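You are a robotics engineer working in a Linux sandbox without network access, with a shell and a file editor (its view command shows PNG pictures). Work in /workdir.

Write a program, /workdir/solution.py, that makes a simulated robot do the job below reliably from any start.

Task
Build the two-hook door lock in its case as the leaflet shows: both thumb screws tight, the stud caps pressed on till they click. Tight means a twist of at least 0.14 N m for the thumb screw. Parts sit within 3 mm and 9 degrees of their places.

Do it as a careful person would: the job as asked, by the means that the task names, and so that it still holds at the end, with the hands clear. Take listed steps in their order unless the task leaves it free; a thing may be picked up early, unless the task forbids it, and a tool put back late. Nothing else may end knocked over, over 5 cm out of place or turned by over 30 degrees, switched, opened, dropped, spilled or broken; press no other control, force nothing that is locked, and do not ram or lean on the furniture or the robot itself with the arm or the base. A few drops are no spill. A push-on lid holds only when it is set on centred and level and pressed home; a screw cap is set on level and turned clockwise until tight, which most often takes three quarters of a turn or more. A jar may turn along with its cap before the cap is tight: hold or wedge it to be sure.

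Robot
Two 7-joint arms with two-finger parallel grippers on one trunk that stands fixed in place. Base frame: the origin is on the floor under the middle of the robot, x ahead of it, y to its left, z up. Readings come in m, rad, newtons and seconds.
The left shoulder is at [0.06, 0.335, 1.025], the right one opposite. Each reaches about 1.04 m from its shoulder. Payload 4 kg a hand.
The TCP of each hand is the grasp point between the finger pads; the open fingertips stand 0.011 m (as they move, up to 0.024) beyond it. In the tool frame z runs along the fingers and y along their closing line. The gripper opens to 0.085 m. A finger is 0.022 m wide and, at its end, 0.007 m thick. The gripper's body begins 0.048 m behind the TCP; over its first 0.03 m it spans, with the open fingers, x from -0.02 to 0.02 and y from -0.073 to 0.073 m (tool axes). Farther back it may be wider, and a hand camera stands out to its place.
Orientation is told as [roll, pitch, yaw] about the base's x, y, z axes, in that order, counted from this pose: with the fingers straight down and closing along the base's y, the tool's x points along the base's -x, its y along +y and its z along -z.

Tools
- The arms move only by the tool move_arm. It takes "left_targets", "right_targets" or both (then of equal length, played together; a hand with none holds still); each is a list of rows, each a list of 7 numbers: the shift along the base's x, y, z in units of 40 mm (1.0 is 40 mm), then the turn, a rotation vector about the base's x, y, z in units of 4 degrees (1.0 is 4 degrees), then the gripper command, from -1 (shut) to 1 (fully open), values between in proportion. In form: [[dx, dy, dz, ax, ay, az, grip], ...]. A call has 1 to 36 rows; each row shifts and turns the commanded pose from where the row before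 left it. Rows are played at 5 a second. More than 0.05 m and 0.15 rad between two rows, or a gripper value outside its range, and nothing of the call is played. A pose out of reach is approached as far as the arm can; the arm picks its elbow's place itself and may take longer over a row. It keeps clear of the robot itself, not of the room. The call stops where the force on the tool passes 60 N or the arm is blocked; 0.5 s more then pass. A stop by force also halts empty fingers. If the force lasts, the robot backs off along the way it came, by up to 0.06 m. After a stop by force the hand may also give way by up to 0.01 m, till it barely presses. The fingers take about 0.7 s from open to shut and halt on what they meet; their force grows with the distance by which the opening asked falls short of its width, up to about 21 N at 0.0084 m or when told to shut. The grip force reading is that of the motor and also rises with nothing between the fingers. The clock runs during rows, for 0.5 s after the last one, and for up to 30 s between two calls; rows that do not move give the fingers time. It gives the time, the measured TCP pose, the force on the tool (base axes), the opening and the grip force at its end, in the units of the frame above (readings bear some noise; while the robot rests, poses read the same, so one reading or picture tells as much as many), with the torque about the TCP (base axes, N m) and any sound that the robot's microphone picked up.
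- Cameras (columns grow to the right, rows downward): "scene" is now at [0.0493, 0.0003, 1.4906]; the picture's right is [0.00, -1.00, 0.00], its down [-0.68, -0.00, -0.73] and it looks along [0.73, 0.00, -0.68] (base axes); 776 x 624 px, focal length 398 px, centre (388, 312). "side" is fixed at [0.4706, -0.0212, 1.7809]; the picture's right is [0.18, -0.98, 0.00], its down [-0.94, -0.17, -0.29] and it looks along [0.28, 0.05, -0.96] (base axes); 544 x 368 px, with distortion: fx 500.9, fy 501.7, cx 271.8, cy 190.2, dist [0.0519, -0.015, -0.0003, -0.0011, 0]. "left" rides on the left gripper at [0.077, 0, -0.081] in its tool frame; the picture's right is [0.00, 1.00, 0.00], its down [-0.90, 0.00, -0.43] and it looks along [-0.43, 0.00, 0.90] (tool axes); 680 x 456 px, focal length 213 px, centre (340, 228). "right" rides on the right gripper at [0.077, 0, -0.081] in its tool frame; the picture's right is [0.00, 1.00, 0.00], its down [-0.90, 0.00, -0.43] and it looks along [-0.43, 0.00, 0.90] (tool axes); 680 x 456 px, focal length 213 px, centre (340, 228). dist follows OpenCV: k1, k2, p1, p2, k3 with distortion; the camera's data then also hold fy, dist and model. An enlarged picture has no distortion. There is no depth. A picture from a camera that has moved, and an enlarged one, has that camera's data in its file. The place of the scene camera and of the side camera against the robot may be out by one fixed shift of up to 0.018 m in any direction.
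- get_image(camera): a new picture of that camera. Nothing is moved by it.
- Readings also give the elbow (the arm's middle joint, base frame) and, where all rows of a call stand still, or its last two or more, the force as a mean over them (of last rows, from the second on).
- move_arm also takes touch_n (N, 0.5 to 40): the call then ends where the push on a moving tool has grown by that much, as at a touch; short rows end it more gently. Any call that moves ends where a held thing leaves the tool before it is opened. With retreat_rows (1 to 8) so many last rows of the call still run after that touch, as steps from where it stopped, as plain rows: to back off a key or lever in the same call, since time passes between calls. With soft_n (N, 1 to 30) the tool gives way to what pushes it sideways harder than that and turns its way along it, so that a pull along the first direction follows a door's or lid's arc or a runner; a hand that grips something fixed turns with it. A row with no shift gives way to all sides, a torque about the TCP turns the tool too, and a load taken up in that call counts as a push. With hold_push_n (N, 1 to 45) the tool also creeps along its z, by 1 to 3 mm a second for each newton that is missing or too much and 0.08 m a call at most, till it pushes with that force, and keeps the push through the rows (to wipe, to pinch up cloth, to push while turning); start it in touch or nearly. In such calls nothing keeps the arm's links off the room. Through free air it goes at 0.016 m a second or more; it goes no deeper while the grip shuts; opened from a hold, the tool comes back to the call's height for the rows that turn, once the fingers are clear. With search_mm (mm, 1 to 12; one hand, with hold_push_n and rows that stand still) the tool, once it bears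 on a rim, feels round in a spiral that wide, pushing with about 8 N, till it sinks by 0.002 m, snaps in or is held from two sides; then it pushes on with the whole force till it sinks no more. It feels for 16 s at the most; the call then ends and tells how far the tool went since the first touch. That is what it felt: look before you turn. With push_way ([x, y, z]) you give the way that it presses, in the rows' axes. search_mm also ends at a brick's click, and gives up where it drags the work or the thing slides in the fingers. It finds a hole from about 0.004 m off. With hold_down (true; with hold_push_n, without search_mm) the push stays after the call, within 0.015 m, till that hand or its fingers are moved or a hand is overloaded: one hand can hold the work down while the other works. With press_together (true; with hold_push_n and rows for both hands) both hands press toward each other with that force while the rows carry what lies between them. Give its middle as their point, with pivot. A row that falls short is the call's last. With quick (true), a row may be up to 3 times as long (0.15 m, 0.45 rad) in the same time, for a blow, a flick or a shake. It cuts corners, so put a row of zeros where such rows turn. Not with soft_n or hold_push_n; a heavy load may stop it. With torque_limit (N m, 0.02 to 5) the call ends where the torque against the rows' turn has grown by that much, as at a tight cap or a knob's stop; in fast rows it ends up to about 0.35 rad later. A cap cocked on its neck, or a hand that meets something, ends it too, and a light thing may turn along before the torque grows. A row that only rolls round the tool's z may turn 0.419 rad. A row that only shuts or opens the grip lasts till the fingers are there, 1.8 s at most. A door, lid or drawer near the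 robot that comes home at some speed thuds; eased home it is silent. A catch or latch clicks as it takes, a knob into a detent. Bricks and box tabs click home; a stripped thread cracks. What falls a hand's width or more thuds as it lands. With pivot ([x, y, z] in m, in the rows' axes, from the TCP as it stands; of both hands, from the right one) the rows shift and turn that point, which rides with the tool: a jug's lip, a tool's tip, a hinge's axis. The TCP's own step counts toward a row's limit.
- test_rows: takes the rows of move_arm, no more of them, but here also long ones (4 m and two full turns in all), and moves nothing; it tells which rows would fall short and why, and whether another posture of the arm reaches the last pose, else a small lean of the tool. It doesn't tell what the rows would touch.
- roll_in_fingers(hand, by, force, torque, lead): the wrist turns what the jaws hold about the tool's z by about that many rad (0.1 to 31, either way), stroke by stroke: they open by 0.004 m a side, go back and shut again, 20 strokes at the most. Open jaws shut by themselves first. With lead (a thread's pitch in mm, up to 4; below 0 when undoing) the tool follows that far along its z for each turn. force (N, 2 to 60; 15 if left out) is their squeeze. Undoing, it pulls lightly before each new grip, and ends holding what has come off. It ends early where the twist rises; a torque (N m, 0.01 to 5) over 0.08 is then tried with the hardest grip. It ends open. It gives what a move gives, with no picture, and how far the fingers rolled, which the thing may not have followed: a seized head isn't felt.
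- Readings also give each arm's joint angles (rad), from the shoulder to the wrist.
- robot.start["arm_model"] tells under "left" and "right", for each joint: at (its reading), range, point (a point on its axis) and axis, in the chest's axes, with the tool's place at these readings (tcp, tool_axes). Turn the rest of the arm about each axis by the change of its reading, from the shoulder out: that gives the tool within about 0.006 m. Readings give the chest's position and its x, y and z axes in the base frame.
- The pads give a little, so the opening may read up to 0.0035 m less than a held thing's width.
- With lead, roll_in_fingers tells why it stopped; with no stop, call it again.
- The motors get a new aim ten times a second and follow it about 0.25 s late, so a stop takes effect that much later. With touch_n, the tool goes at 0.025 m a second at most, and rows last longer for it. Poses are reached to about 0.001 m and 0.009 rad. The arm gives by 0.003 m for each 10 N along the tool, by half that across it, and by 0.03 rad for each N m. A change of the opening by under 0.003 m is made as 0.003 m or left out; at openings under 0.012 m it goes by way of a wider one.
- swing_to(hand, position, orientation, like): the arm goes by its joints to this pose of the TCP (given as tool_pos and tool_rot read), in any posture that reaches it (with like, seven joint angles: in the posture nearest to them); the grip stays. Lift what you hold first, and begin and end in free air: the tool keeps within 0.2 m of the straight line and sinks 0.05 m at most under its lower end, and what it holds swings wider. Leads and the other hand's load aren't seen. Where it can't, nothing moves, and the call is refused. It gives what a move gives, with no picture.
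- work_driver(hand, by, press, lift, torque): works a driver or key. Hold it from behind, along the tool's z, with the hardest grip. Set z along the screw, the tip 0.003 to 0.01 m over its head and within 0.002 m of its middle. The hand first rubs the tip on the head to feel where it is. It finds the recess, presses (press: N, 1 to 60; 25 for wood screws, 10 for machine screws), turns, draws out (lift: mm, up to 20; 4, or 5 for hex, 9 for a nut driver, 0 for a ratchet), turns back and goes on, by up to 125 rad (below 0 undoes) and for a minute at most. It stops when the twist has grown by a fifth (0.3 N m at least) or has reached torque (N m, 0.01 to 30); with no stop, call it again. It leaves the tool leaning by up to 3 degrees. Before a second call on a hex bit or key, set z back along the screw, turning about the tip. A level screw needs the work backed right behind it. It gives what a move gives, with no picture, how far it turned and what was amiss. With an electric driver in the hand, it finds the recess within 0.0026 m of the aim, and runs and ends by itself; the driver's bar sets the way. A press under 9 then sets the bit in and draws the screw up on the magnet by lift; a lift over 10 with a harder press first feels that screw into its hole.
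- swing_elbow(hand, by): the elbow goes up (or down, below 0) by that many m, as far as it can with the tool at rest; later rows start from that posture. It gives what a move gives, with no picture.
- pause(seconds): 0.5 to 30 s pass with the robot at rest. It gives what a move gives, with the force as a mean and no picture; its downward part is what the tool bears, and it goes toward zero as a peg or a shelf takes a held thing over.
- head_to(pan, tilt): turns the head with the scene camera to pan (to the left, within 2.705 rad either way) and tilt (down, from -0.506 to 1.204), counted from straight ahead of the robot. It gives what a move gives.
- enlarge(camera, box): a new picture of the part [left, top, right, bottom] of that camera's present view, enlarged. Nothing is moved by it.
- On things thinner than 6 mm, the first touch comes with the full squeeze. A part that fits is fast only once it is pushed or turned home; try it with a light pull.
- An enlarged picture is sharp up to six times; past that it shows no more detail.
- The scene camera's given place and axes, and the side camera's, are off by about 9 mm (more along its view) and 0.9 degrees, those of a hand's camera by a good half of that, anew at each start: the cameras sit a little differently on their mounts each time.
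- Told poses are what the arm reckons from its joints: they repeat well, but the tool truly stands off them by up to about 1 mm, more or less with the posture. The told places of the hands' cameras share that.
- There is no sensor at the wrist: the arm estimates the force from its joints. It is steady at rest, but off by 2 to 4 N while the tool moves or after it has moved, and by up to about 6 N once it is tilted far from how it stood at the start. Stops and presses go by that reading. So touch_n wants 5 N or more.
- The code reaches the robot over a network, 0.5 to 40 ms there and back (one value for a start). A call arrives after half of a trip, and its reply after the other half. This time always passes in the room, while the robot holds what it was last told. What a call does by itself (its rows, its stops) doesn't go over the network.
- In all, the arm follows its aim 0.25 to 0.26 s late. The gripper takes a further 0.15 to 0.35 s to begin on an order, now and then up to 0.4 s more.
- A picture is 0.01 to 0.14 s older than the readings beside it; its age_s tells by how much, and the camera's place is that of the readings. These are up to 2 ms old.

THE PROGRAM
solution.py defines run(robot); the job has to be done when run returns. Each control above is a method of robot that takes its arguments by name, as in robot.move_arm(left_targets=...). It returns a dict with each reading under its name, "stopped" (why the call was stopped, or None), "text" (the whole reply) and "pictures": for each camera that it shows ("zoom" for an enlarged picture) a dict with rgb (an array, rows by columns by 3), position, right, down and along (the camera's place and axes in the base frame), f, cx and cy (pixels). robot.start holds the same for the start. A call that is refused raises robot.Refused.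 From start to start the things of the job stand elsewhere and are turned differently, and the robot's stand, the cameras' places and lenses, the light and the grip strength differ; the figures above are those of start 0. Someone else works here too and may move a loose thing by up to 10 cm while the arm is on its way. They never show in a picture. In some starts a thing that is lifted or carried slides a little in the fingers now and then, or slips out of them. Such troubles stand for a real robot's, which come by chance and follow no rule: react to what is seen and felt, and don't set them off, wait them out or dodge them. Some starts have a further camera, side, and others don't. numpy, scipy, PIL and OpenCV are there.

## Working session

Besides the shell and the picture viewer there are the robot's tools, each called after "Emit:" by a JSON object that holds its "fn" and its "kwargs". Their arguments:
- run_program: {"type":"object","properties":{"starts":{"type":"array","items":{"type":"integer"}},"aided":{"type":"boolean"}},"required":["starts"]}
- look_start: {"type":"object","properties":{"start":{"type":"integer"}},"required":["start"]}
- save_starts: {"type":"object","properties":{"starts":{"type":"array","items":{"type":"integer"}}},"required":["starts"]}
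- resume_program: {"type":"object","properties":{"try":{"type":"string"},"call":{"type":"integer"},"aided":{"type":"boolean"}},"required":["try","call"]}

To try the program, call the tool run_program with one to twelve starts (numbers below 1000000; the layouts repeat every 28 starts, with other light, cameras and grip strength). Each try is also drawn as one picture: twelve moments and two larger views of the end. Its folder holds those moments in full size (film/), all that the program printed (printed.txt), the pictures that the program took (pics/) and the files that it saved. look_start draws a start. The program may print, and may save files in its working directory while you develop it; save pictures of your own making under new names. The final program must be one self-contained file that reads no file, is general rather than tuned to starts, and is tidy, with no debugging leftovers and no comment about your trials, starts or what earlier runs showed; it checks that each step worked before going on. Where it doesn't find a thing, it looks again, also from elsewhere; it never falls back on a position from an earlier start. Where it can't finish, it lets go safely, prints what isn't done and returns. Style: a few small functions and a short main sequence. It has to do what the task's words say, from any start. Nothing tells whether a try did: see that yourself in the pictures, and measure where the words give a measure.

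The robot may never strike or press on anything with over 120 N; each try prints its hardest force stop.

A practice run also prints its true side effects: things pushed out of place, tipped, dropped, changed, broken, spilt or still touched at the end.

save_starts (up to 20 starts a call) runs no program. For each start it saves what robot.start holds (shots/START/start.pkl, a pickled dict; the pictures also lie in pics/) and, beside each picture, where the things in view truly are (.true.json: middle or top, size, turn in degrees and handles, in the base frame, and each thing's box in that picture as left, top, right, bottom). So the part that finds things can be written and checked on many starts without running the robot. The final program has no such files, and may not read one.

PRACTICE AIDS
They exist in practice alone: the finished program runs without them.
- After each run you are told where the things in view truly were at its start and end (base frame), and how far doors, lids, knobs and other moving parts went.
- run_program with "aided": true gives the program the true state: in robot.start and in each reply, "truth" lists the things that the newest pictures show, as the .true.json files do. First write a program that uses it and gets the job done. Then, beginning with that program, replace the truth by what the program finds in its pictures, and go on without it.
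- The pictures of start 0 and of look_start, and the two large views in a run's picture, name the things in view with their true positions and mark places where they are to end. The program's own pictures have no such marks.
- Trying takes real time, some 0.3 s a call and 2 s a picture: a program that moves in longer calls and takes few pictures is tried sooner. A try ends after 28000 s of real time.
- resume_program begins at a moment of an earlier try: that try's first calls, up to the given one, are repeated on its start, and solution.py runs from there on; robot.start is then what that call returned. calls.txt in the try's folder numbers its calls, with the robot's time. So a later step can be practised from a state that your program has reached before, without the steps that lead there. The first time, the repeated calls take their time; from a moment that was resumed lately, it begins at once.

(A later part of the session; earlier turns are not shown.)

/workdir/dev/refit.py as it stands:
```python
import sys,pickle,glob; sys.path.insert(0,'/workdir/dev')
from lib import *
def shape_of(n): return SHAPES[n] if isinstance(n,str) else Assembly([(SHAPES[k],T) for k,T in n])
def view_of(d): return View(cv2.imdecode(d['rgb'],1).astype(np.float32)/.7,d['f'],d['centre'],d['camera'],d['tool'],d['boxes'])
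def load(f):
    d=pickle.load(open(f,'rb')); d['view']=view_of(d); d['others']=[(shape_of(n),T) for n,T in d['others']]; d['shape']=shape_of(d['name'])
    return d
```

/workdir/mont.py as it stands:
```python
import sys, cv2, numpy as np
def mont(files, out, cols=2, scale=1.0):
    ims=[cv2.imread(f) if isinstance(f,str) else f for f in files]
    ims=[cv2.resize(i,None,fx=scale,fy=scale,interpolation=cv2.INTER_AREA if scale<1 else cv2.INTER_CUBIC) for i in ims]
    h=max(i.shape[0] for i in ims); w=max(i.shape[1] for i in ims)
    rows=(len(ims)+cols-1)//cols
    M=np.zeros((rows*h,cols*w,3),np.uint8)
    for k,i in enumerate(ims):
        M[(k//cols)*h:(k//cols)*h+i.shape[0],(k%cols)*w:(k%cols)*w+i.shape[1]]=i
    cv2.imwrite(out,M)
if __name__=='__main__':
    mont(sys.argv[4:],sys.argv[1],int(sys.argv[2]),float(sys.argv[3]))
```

View /workdir/runs/028_start82/film.png

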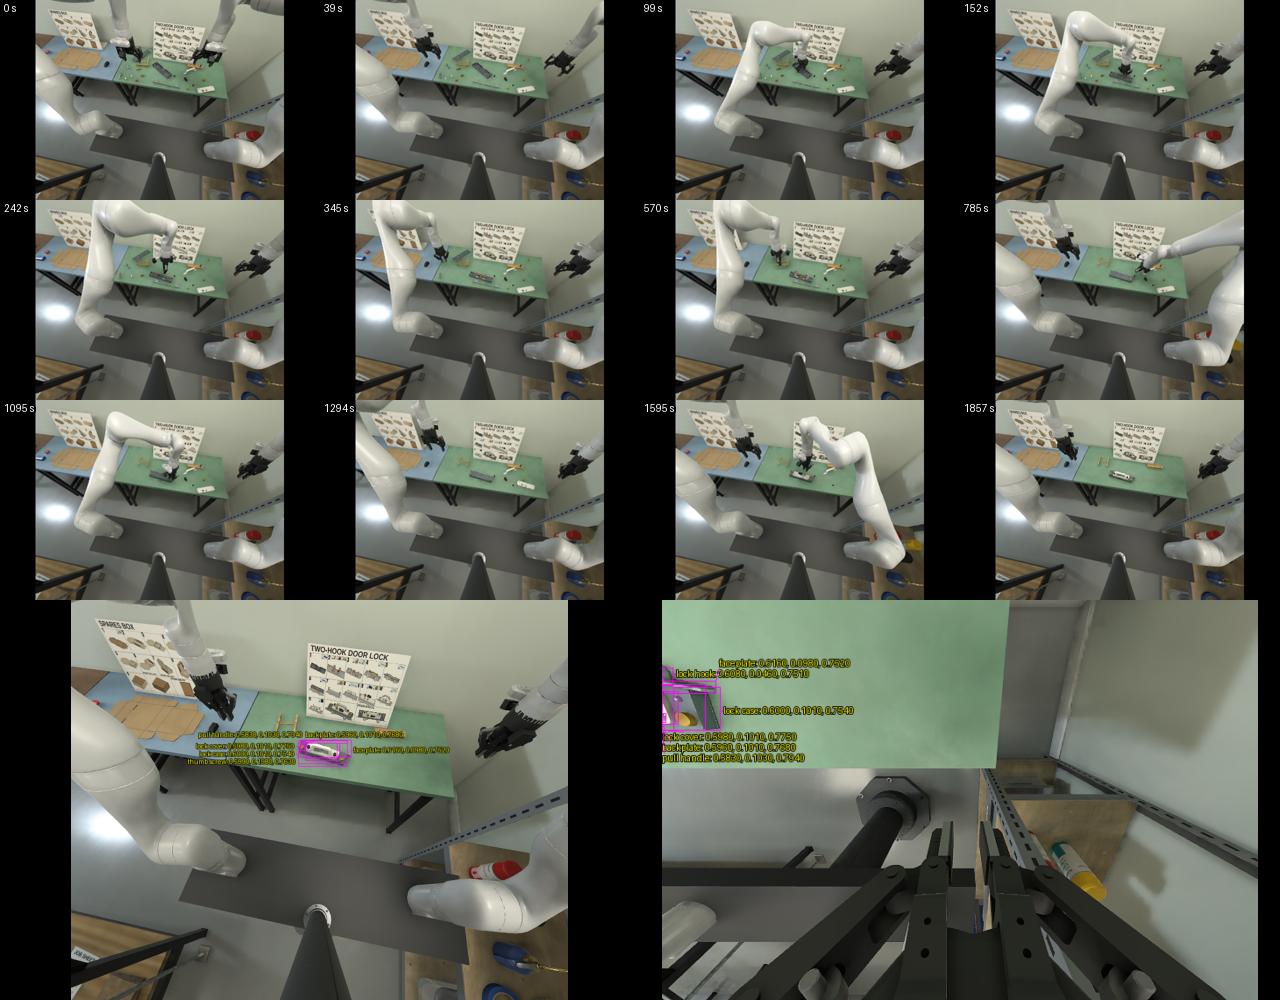

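```bash
cd /workdir && python mont.py tmp/ends.png 4 0.6 $(for k in 56 58 59 61 67 69 71 74 76 82 83; do ls runs/028_start$k/o*.jpg | tail -2 | head -1; done) && cat tmp/showscan.py; python - <<'EOF'
import pickle,cv2,numpy as np
d=pickle.load(open('/workdir/runs/028_start60/q007.pkl','rb'))
ims=[cv2.resize(cv2.imdecode(v['rgb'],1)[:,:,::-1],None,fx=.5,fy=.5,interpolation=cv2.INTER_AREA) for v in d['views']]
cv2.imwrite('/workdir/tmp/a.png',(np.vstack([np.hstack(ims[:2]),np.hstack([ims[2],ims[2]*0])])/.7).clip(0,255))
EOF
```

```text
import sys; sys.path.insert(0,'/workdir/dev')
from refit import *
d=pickle.load(open(sys.argv[1],'rb')); ims=[cv2.imdecode(v['rgb'],1) for v in d['views']]
ims=[(im[:,:,::-1]/.7).clip(0,255).astype(np.uint8) for im in ims]
sc=float(sys.argv[2]) if len(sys.argv)>2 else .6
ims=[cv2.resize(im,None,fx=sc,fy=sc,interpolation=cv2.INTER_AREA) for im in ims]
cv2.imwrite('tmp/m.png',np.vstack([np.hstack(ims[:2]),np.hstack(ims[2:4])]))[ WARN:0@0.070] global loadsave.cpp:1063 imwrite_ Unsupported depth image for selected encoder is fallbacked to CV_8U.
```

View /workdir/tmp/ends.png

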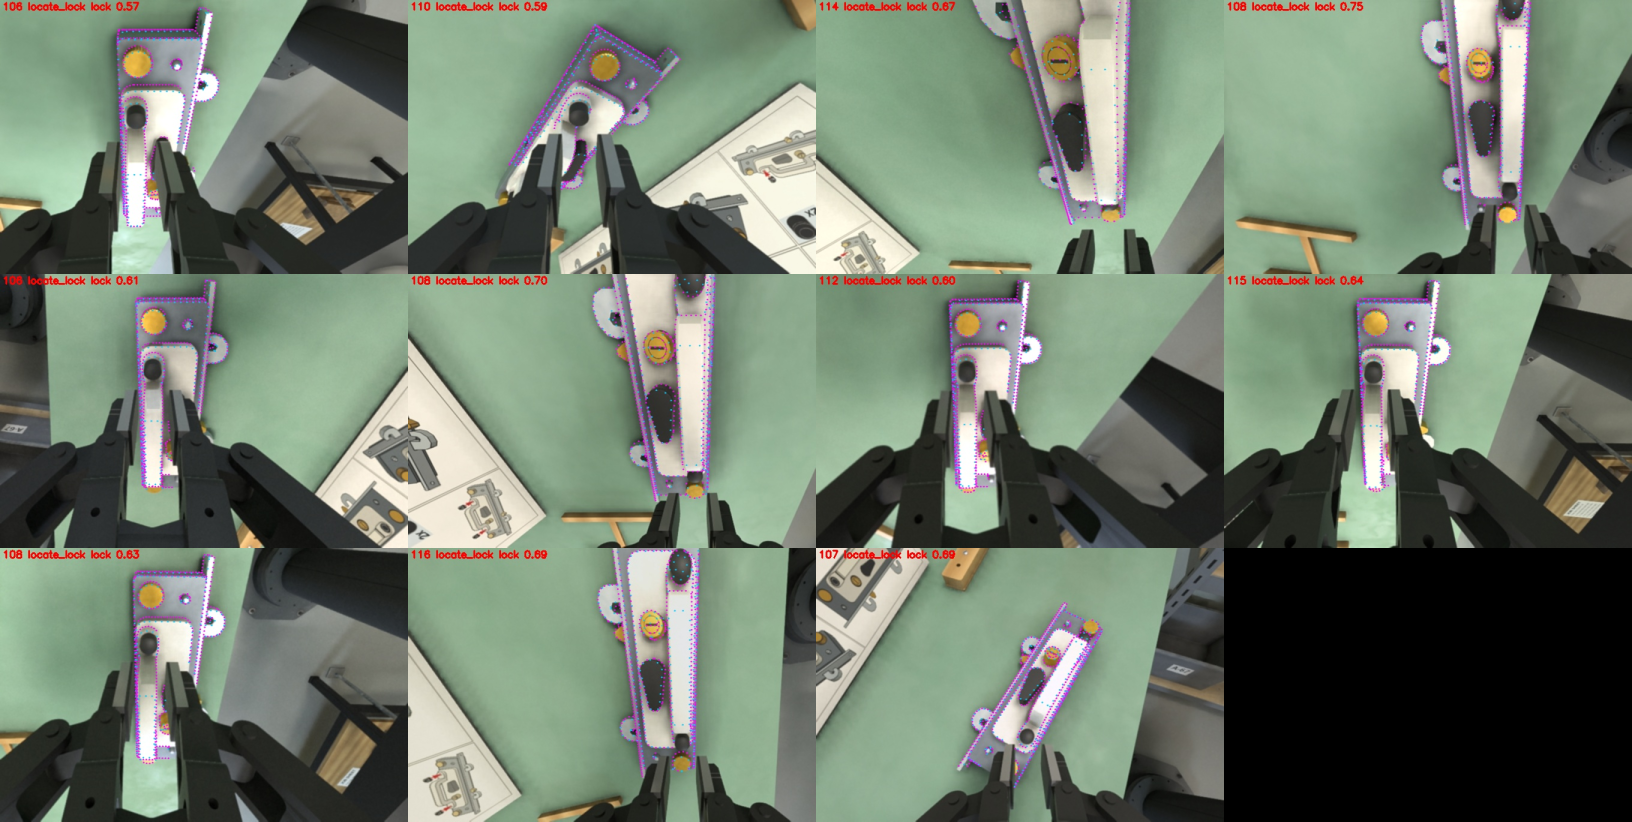

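View /workdir/tmp/a.png

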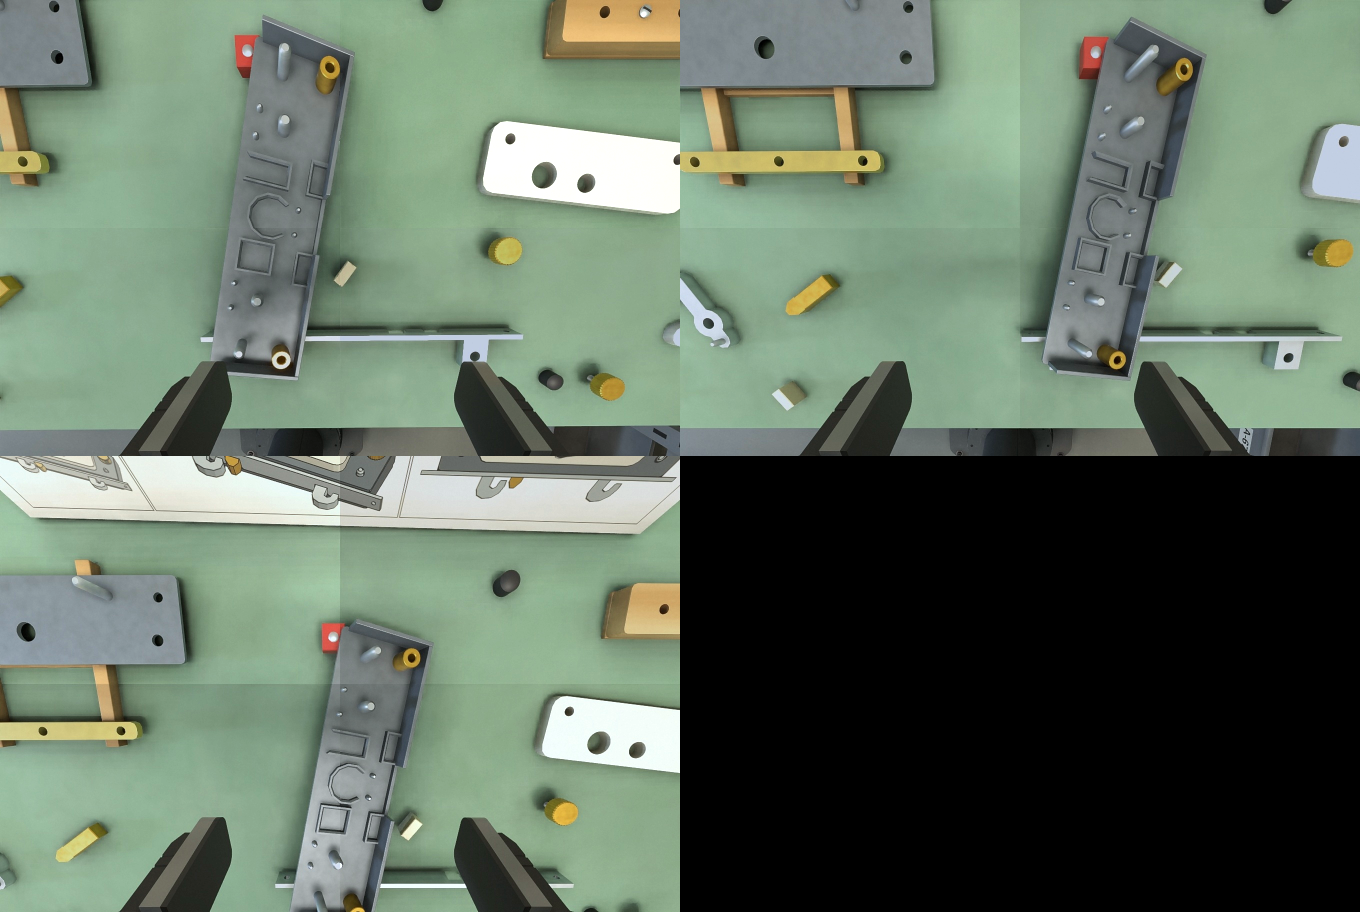

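```bash
cd /workdir && for k in 58 59 67 69; do echo "== $k"; grep -a -v "text\|tuck" runs/028_start$k/log.txt | awk '/STEP/{if(t)print buf; buf="";t=0} {buf=buf"\n"$0} /TROUBLE/{t=1} END{if(t)print buf}' | grep -a -v "locate_lock\|pressed\|touch\|locate_in_hand" | cut -c1-190; done
```

```text
== 58

674s c379 o59 STEP 15 fit_part screw
674s c379 o59 PICK screw [ 795.6 -151.6  740. ] [0.  0.  0.1]
686s c384 o60    fit locate screw -0.00 [-0.6 -0.1  0.   0.   0.   0.2]
686s c384 o60 TROUBLE the screw is not as it was
706s c410 o60 SURVEY wanted ['screw'] found [('screw', '[ 812.8 -203.3  749.9] [ 81.   60.8 -81. ]')]
713s c425 o61 SEARCH screw [ 810. -214.] gain 9.0 (array([ 808.5, -214.3,  750.3]), array([-0.71,  0.7 ,  0.  ]), -15) 72s
748s c440 o62 SEARCH screw [ 795. -152.] gain 10.5 (array([ 808.5, -214.6,  750.1]), array([-0.75, -0.66,  0.03]), 166) 70s
808s c470 o62 SURVEY wanted ['screw'] found [('screw', '[ 813.1 -205.4  749.9] [ 79.8  61.8 -79.8]')]
814s c485 o63 SEARCH screw [ 810. -216.] gain 8.7 (array([ 808.7, -214.1,  749.6]), array([-0.71, -0.71, -0.01]), 164) 54s
814s c485 o63 PICK screw [ 811.6 -203.5  749.7] [  57.7   99.2 -110.3]
856s c491 o64    fit locate screw 0.69 [-1.5 -0.9 -0.5 -0.5  0.3 -0.8]
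861s c494 o64    reach True level 0.0->1.8 gap 0.9 off [-0.3  0.2  0.1  0.  -0.   0.1]
862s c495 o64    shut 20.1
864s c496 o64   picked right 19.8 open 20.1 cost 17.7 stance [ 798. -225.  808. -282.  -29.  -16.] goal [ 580. -200.  740.] [  -0.   -0. -150.]
864s c496 o64   SETDOWN screw [ 580. -200.  740.] [  -0.   -0. -150.]
872s c503 o65    fit fit_held screw 0.61 [-0.   1.2 -1.7 -0.1  0.2  0.1] | 0.62 [ 0.1  1.3 -1.  -0.7 -0.3 -0.2] | 0.62 [ 0.1  1.3 -1.1 -0.7 -0.5 -0.3]
876s c505 o65    lowered [0.3 0.4 1.2]
879s c507 o65 PICK screw [ 580.3 -199.6  740. ] [  -0.   -0. -150.]
898s c514 o66    fit locate screw 0.68 [0.2 0.4 0.  0.  0.  0.7] | 0.68 [0.2 0.4 0.  0.  0.  0.7]
910s c519 o66    reach True level 1.8->0.8 gap 9.1 off [ 0.2 -0.3  0.   0.   0.  -0.1]
912s c520 o66    shut 20.1
913s c521 o66   picked right 19.8 open 20.1 cost 1.4 stance [ 580. -199.  809.  -89.    0.    0.] goal [685.1 -54.4 756.2] [  -0.    -0.  -179.9]
919s c525 o67    fit fit_held screw 0.60 [-0.1 -0.4  0.1 -0.1  0.  -0.1] | 0.61 [-0.2 -0.5  0.1 -0.4  0.2 -0.2] | 0.61 [-1.2 -2.2 -0.6 -4.8  2.8 -0.1]
933s c537 o70    fit inspect screw 0.63 [-0.7  0.5  0.1  0.1 -0.3  0.6] | 0.63 [-0.8  0.5  0.   0.   0.   0.7]
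933s c537 o70   VERIFY screw 0.63 [ 0.  -0.1  0.1 -0.3 -0.1  0.5] level [-0.  -0.   0.6]
== 59

392s c228 o29 STEP 9 fit_part hook
392s c228 o29 PICK hook [587.1 374.  740. ] [ 0.  0. 93.]
402s c234 o30    fit locate hook 0.67 [-0.6 -0.5  0.   0.   0.  -0. ]
407s c237 o30    reach True level 0.4->-0.1 gap 3.8 off [ 0.4 -0.5 -0.7  0.1 -0.1  0.1]
408s c238 o30    shut 22.0
410s c239 o30   picked left 22 open 22.0 cost 1.8 stance [587. 374. 803. 183.   0.  -0.] goal [616.2 -56.8 743. ] [  0.   0. 100.]
418s c243 o30 TROUBLE the hook slipped out of the fingers
435s c267 o30 SURVEY wanted ['hook', 'faceplate'] found [('hook', '[599.6 182.7 740. ] [  0.    0.  123.6]'), ('faceplate', '[534.   62.6 740. ] [ -0.   -0.  -94.4]')]
454s c273 o31    fit locate hook 0.62 [-1.6 -0.2  0.   0.   0.  -0.4] | 0.62 [-1.6 -0.2  0.   0.   0.  -0.4]
454s c273 o31 PICK hook [609.6 309.9 740. ] [ -0.  -0. -90.]
466s c277 o32    fit locate hook 0.68 [ 0.8  0.1  0.   0.   0.  -0.2]
471s c280 o32    reach True level 0.0->0.0 gap 3.8 off [-0.3  0.  -0.3 -0.2  0.  -0.3]
472s c281 o32    shut 22.0
474s c282 o32   picked left 22 open 22.0 cost 1.8 stance [610. 310. 804. 180.  -0.   0.] goal [616.2 -56.8 743. ] [  0.   0. 100.]
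487s c288 o33    fit fit_held hook 0.71 [ 0.5  0.1  0.1 -0.1  0.1  0.3] | 0.72 [ 0.3  0.1  0.3 -0.1  0.3  0.3] | 0.71 [ 0.3  0.1  0.3 -0.1  0.3  0.3]
497s c296 o36    fit inspect hook 0.73 [-0.3 -0.4  0.7 -0.4  0.3 -0.1] | 0.70 [ 0.  -0.3  0.   0.   0.  -0.1]
497s c296 o36   VERIFY hook 0.73 [-0.4  0.4  0.7  0.3  0.3 -0.1] level [-0.3  0.  -0.1]

579s c343 o46 STEP 12 fit_part faceplate
579s c343 o46 PICK faceplate [534.   62.6 740. ] [ -0.   -0.  -94.4]
592s c347 o47    fit locate faceplate 0.91 [-1.4  0.5  0.   0.   0.   0.1]
609s c352 o47    reach True level 0.1->0.1 gap 5.9 off [-0.6  0.2 -0.2 -0.3  0.1 -0.2]
610s c353 o47    shut 3.6
612s c354 o47 TROUBLE the faceplate slipped out of the fingers
640s c383 o47 SURVEY wanted ['faceplate'] found [('faceplate', '[532.3  62.6 740. ] [ -0.   -0.  -94.5]')]
660s c390 o48    fit locate faceplate 0.92 [-1.4  1.   0.   0.   0.   0.1] | 0.92 [-1.4  1.   0.   0.   0.   0.1]
660s c390 o48 PICK faceplate [530.8  63.6 740. ] [ -0.   -0.  -94.5]
664s c392 o49    fit locate faceplate 0.93 [ 0.1  0.1  0.   0.   0.  -0. ] | 0.93 [ 0.1  0.1  0.   0.   0.  -0. ]
683s c397 o49    reach True level 0.0->0.1 gap 5.9 off [ 0.2 -0.4  0.2 -0.2  0.1 -0.1]
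685s c398 o49    shut 3.6
686s c399 o49   picked left 4 open 3.6 cost 1.4 stance [513.  65. 806.  85.   0.   0.] goal [611.9   1.1 743. ] [  0.    0.  100.1]
700s c403 o50    fit fit_held faceplate 0.86 [-0.3  1.2  0.1  0.2  0.1  0. ] | 0.86 [-0.3  1.2  0.5  0.   0.   0. ] | 0.86 [-0.3  1.2  0.5 -0.   0.   0. ]
712s c412 o53    fit inspect faceplate 0.91 [ 0.1  0.2 -0.1  0.1  0.2 -0.2] | 0.90 [ 0.2  0.2  0.   0.   0.  -0.2]
712s c412 o53   VERIFY faceplate 0.91 [ 0.2 -0.1 -0.1  0.2 -0.1 -0.2] level [ 0.2 -0.2 -0.2]

712s c412 o53 STEP 13 fit_part cover
712s c412 o53 PICK cover [841.3 363.8 747.7] [  1.3   3.  -32.3]
720s c417 o54    fit locate cover 0.81 [-2.5 -0.5 -0.2  0.2  1.1  0. ]
727s c421 o54    reach True level -0.5->0.3 gap 7.2 off [-0.2 -0.7 -0.9  0.4  0.1  0.1]
729s c422 o54    shut 58.0
731s c423 o54   picked left 58 open 58.0 cost 7.7 stance [842. 362. 803. 328. -16.   0.] goal [599.1  -0.1 761. ] [  0.    0.  100.3]
736s c425 o54 TROUBLE the cover slipped out of the fingers
757s c449 o54 SURVEY wanted ['cover'] found [('cover', '[643.1 353.  746.5] [ -2.1  -2.5 -50.7]')]
766s c465 o55 SEARCH cover [643. 354.] gain 29.9 (array([642. , 354.1, 760.9]), array([0.06, 0.  , 1.  ]), -51) 26s
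766s c465 o55 PICK cover [642.5 353.6 746.9] [ -1.2  -3.2 -50.7]
800s c469 o56    fit locate cover 0.90 [-0.6 -0.6 -0.2 -0.1 -0.1 -0. ]
814s c473 o56    reach True level 0.0->0.0 gap 5.4 off [ 0.1  0.5 -2.1  0.1  0.3  0.4]
816s c474 o56    shut 58.0
818s c475 o56   picked left 58 open 58.0 cost 10.6 stance [636. 360. 798. 310.  -3.   0.] goal [600.   -1.5 761. ] [  0.   0. 100.]
833s c481 o57    fit fit_held cover 0.83 [ 0.3 -1.2 -0.  -0.5 -0.2 -0.3] | 0.85 [ 0.3 -1.1 -0.1 -0.6 -0.3 -0.3] | 0.84 [ 0.3 -1.1 -0.1 -0.6 -0.3 -0.3]
848s c493 o60    fit inspect cover 0.90 [ 0.4  0.4 -0.7 -0.4 -0.  -0.1] | 0.83 [ 0.4  0.4  0.   0.   0.  -0.1]
848s c493 o60   VERIFY cover 0.90 [ 0.3 -0.4 -0.7  0.   0.4 -0.1] level [ 0.3 -0.4 -0.1]

902s c526 o65 STEP 15 fit_part screw
902s c526 o65 PICK screw [ 533.7 -381.   740. ] [ 0.   0.  -0.3]
911s c531 o66    fit locate screw -0.01 [-0.7  0.1  0.   0.   0.  -0.2]
911s c531 o66 TROUBLE the screw is not as it was
930s c555 o66 SURVEY wanted ['screw'] found [('screw', '[ 531.  -419.4  741.7] [ 44.1  44.9 -80.8]')]
940s c559 o67    fit locate screw 0.64 [-0.   0.8  0.   0.   0.  -4.4] | 0.64 [-0.   0.8  0.   0.   0.  -4.4]
940s c559 o67 PICK screw [ 531.  -418.6  741.7] [ 46.3  43.6 -84.7]
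945s c561 o68    fit locate screw 0.67 [ 0.3 -0.1  0.  -0.  -0.  -0.7] | 0.67 [ 0.4 -0.1 -0.   0.  -0.  -1.2]
951s c564 o68    reach True level 0.0->0.1 gap 2.5 off [ 0.3  0.6 -0.4  0.  -0.1 -0.1]
953s c565 o68    shut 19.6
954s c566 o68   picked right 19.8 open 19.6 cost 9.7 stance [ 530. -431.  803. -274.    3.   -0.] goal [ 580. -380.  740.] [  -0.   -0. -120.]
954s c566 o68   SETDOWN screw [ 580. -380.  740.] [  -0.   -0. -120.]
960s c571 o69    fit fit_held screw 0.49 [ 0.3  0.3 -0.8 -0.2  0.  -0. ] | 0.54 [ 0.1 -0.3 -1.5 -1.5  0.8  0. ] | 0.53 [ 0.1 -0.3 -1.6 -1.8  0.4 -0.2]
964s c573 o69    lowered [ 0.2  0.5 -0.4]
967s c575 o69 PICK screw [ 580.2 -379.5  740. ] [   0.    0. -120.]
973s c581 o70    fit locate screw 0.71 [-0.2 -0.4  0.   0.   0.   0.2] | 0.72 [ -0.2  -0.4  -0.   -0.   -0.  120.5]
979s c584 o70    reach True level 0.1->0.1 gap 9.1 off [ 0.1  0.2  0.2  0.1  0.1 -0.2]
981s c585 o70    shut 20.0
982s c586 o70   picked right 19.8 open 20.0 cost 1.6 stance [ 580. -380.  809. -270.   -0.    0.] goal [568.1  91.3 756.2] [ 0.   0.  10.2]
995s c592 o71    fit fit_held screw 0.61 [-0.5 -0.4  0.1 -0.1  0.1  0.1] | 0.62 [-0.4 -0.3  0.5 -0.3  0.3  0.4] | 0.61 [-0.4 -0.4  0.5 -0.3  0.4  1.2]
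1011s c605 o74    fit inspect screw 0.62 [-0.7 -0.3  0.2  0.3 -0.3  0.2] | 0.62 [-0.8 -0.4  0.   0.   0.   0. ]
1011s c605 o74   VERIFY screw 0.62 [ 0.2  0.1  0.2 -0.3 -0.3  0.1] level [ 0.   0.2 -0.1]
== 67

310s c182 o22 STEP 8 fit_part hub
310s c182 o22 PICK hub [698.6 192.9 740. ] [ 0.   0.  85.2]
327s c186 o23    fit locate hub -0.00 [0.1 0.  0.  0.  0.  0.4]
327s c186 o23 TROUBLE the hub is not as it was
347s c210 o23 SURVEY wanted ['hub', 'faceplate'] found [('hub', '[693.6  99.1 740. ] [ 0.   0.  73.2]'), ('faceplate', '[519.4  32.7 740. ] [ 0.   0.  96.3]')]
359s c214 o24    fit locate hub 0.78 [-0.3 -0.2  0.   0.   0.  -0.2] | 0.78 [-0.3 -0.2  0.   0.   0.  -0.2]
359s c214 o24 PICK hub [693.3  98.9 740. ] [ 0.  0. 73.]
369s c218 o25    fit locate hub 0.73 [ 0.4 -0.3  0.   0.   0.  -0.1] | 0.74 [ 0.4 -0.3  0.   0.   0.  -0.1]
391s c225 o25    reach True level 0.0->0.3 gap 5.3 off [ 0.6  0.4 -0.1  0.   0.1  0.1]
392s c226 o25    shut 34.7
394s c227 o25   picked left 34.8 open 34.7 cost 3.2 stance [689. 100. 803. 253.  -0.  -0.] goal [616.6  50.7 743. ] [  0.    0.  100.2]
397s c230 o26    fit fit_held hub 0.73 [-0.1 -0.5  0.2 -0.2 -0.1 -0.2] | 0.76 [-0.1 -0.4  0.5 -0.5 -0.1 -0.2] | 0.75 [-0.1 -0.4  0.4 -0.6 -0.1 -0.2]
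407s c239 o29    fit inspect hub 0.65 [ 0.7 -0.1  0.7 -0.5  0.1  0.4] | 0.65 [ 0.7 -0.4  0.   0.   0.   0.3]
407s c239 o29   VERIFY hub 0.65 [-0.2 -0.7  0.7  0.2  0.5  0.4] level [-0.5 -0.7  0.3]

580s c336 o49 STEP 13 fit_part cover
580s c336 o49 PICK cover [613.6 474.8 740.2] [-0.9  0.1  3.8]
584s c338 o50    fit locate cover 0.74 [ 0.3 -1.  -0.1  1.2  0.1 -0.2]
597s c343 o50    reach True level 0.1->0.3 gap 2.3 off [-0.   0.4  0.2 -0.3  0.1 -0.6]
600s c344 o50    shut 0.0
600s c344 o50 TROUBLE the fingers did not close on the cover
629s c375 o50 SURVEY wanted ['cover'] found [('cover', '[613.5 473.4 740. ] [-1.4  0.1  3.4]')]
642s c380 o51    fit locate cover 0.66 [ 0.6 -0.3  0.   1.5 -0.2 -0.2] | 0.66 [ 0.6 -0.3  0.   1.6 -0.2 -0.2]
642s c380 o51 PICK cover [614.1 473.1 740. ] [0.  0.  3.1]
654s c386 o52    fit locate cover 0.84 [ 0.2 -0.2  0.2  0.3  0.2  0.3] | 0.84 [ 0.2 -0.2  0.2  0.3  0.2  0.3]
662s c390 o52    reach True level 0.0->0.3 gap 2.2 off [ 0.8  0.3  0.1 -0.1 -0.  -0.1]
664s c391 o52    shut 58.0
665s c392 o52   picked left 58 open 58.0 cost 6.4 stance [611. 472. 796. 183.  -0.   0.] goal [609.4  49.2 761. ] [  0.   0. 100.]
679s c398 o53    fit fit_held cover 0.76 [ 0.  -0.1  0.2  0.1  0.   0. ] | 0.79 [ 0.  -0.2  0.9 -0.2 -0.1  0.1] | 0.79 [ 0.  -0.2  0.9 -0.2 -0.1  0.1]
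686s c405 o56    fit inspect cover 0.85 [ 0.6  0.   0.8 -0.1  0.1  0. ] | 0.78 [0.5 0.1 0.  0.  0.  0. ]
686s c405 o56   VERIFY cover 0.85 [-0.1 -0.6  0.8  0.1  0.   0. ] level [ 0.  -0.5  0. ]
== 69

163s c101 o7 STEP 5 fit_part detent
163s c101 o7 PICK detent [616.6 302.9 740. ] [ 0.  0. 25.]
174s c106 o8    fit locate detent -0.01 [ 0.1 -0.1  0.   0.   0.  -0.3]
174s c106 o8 TROUBLE the detent is not as it was
195s c131 o8 SURVEY wanted ['detent'] found [('detent', '[666.8 277.7 740. ] [ 0.   0.  50.1]')]
205s c137 o9    fit locate detent 0.68 [-0.5  0.4  0.   0.   0.   1.4] | 0.68 [-0.5  0.4  0.   0.   0.   1.4]
205s c137 o9 PICK detent [666.3 278.1 740. ] [ 0.   0.  51.5]
209s c139 o10    fit locate detent 0.70 [-0.1  0.1  0.   0.   0.   0. ] | 0.70 [-0.1  0.1  0.   0.   0.   0.1]
217s c143 o10    reach True level 0.0->0.3 gap 6.3 off [-0.4  0.1  0.2 -0.1  0.1  0.3]
219s c144 o10    shut 16.1
220s c145 o10   picked left 16 open 16.1 cost 1.4 stance [666. 278. 806. 142.   0.   0.] goal [651.2  19.1 743. ] [ 0.   0.  89.6]
229s c150 o11    fit fit_held detent 0.46 [-0.7  0.2  0.2  0.  -0.1  0.1] | 0.60 [ 0.7  0.4  1.7 -0.  -1.5  0.2] | 0.46 [ 0.4  0.2  1.3  0.4 -1.4 -0.5]
240s c160 o14    fit inspect detent 0.77 [-0.  -0.5 -0.4 -0.2 -0.2  0.2] | 0.74 [ 0.2 -0.5  0.   0.   0.   0.1]
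240s c160 o14   VERIFY detent 0.77 [-0.5  0.  -0.4 -0.2  0.2  0.2] level [-0.5 -0.2  0.1]

413s c258 o34 STEP 10 fit_part hook
413s c258 o34 PICK hook [894.1 212.5 740. ] [  0.    0.  -89.8]
426s c264 o35    fit locate hook 0.84 [-1.6  0.6  0.   0.   0.  -0.1]
434s c268 o35    reach True level -0.0->-0.0 gap 1.6 off [ 0.   0.1  0.4 -0.2 -0.3  0. ]
436s c269 o35    shut 12.0
436s c269 o35 TROUBLE the fingers did not close on the hook
464s c299 o35 SURVEY wanted ['hook'] found []
474s c315 o36 SEARCH hook [881. 208.] gain 6.5 (array([885.8, 207.2, 748.8]), array([-0.01,  0.01,  1.  ]), -93) 15s
504s c337 o36 SURVEY wanted ['hook'] found [('hook', '[898.7 210.6 740. ] [ -0.   -0.  -93.4]')]
521s c348 o36 TROUBLE the left hand did not get to where it was sent
554s c378 o36 PICK hook [898.7 210.6 740. ] [ -0.   -0.  -93.4]
570s c385 o37    fit locate hook 0.80 [-1.5  0.5  0.   0.   0.   0.1] | 0.80 [-1.5  0.5  0.   0.   0.   0.1]
574s c387 o37    reach True level 0.0->0.0 gap 8.9 off [ 0.1 -0.2 -0.1  0.3 -0.2 -0.2]
576s c388 o37    shut 4.8
577s c389 o37   picked left 5 open 4.8 cost 26.4 stance [906. 216. 810. 147.  40.   0.] goal [640. 310. 740.] [  0.   0. -30.]
577s c389 o37   SETDOWN hook [640. 310. 740.] [  0.   0. -30.]
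591s c397 o38    fit fit_held hook 0.34 [-0.  -0.1 -0.  -0.  -0.   0. ] | 0.49 [ 0.7 -0.5 -0.9 -0.5 -1.1  1.2]
596s c399 o38    lowered [ 0.5  0.7 -1.1]
599s c401 o38 PICK hook [640.5 310.7 740. ] [  0.   0. -30.]
611s c407 o39    fit locate hook 0.69 [-0.5  0.2  0.   0.   0.  -1.8] | 0.69 [-0.5  0.2  0.   0.   0.  -1.8]
618s c410 o39    reach True level 0.0->0.1 gap 5.8 off [ 0.5 -0.  -0.   0.1 -0.1  0.4]
620s c411 o39    shut 22.1
621s c412 o39   picked left 22 open 22.1 cost 2.8 stance [640. 311. 805.  59.  -0.   0.] goal [646.7  47.8 743. ] [ 0.   0.  89.6]
634s c417 o40    fit fit_held hook 0.67 [-0.   0.   0.1  0.   0.  -0.4] | 0.69 [ 0.1  0.   0.3  0.1 -0.1 -0.4]
652s c430 o43    fit inspect hook 0.73 [-0.1  0.1  0.4  0.2  0.2 -0.5] | 0.71 [-0.2  0.1  0.   0.   0.  -0.4]
652s c430 o43   VERIFY hook 0.73 [ 0.1  0.1  0.4  0.2 -0.2 -0.5] level [ 0.1  0.2 -0.4]
```

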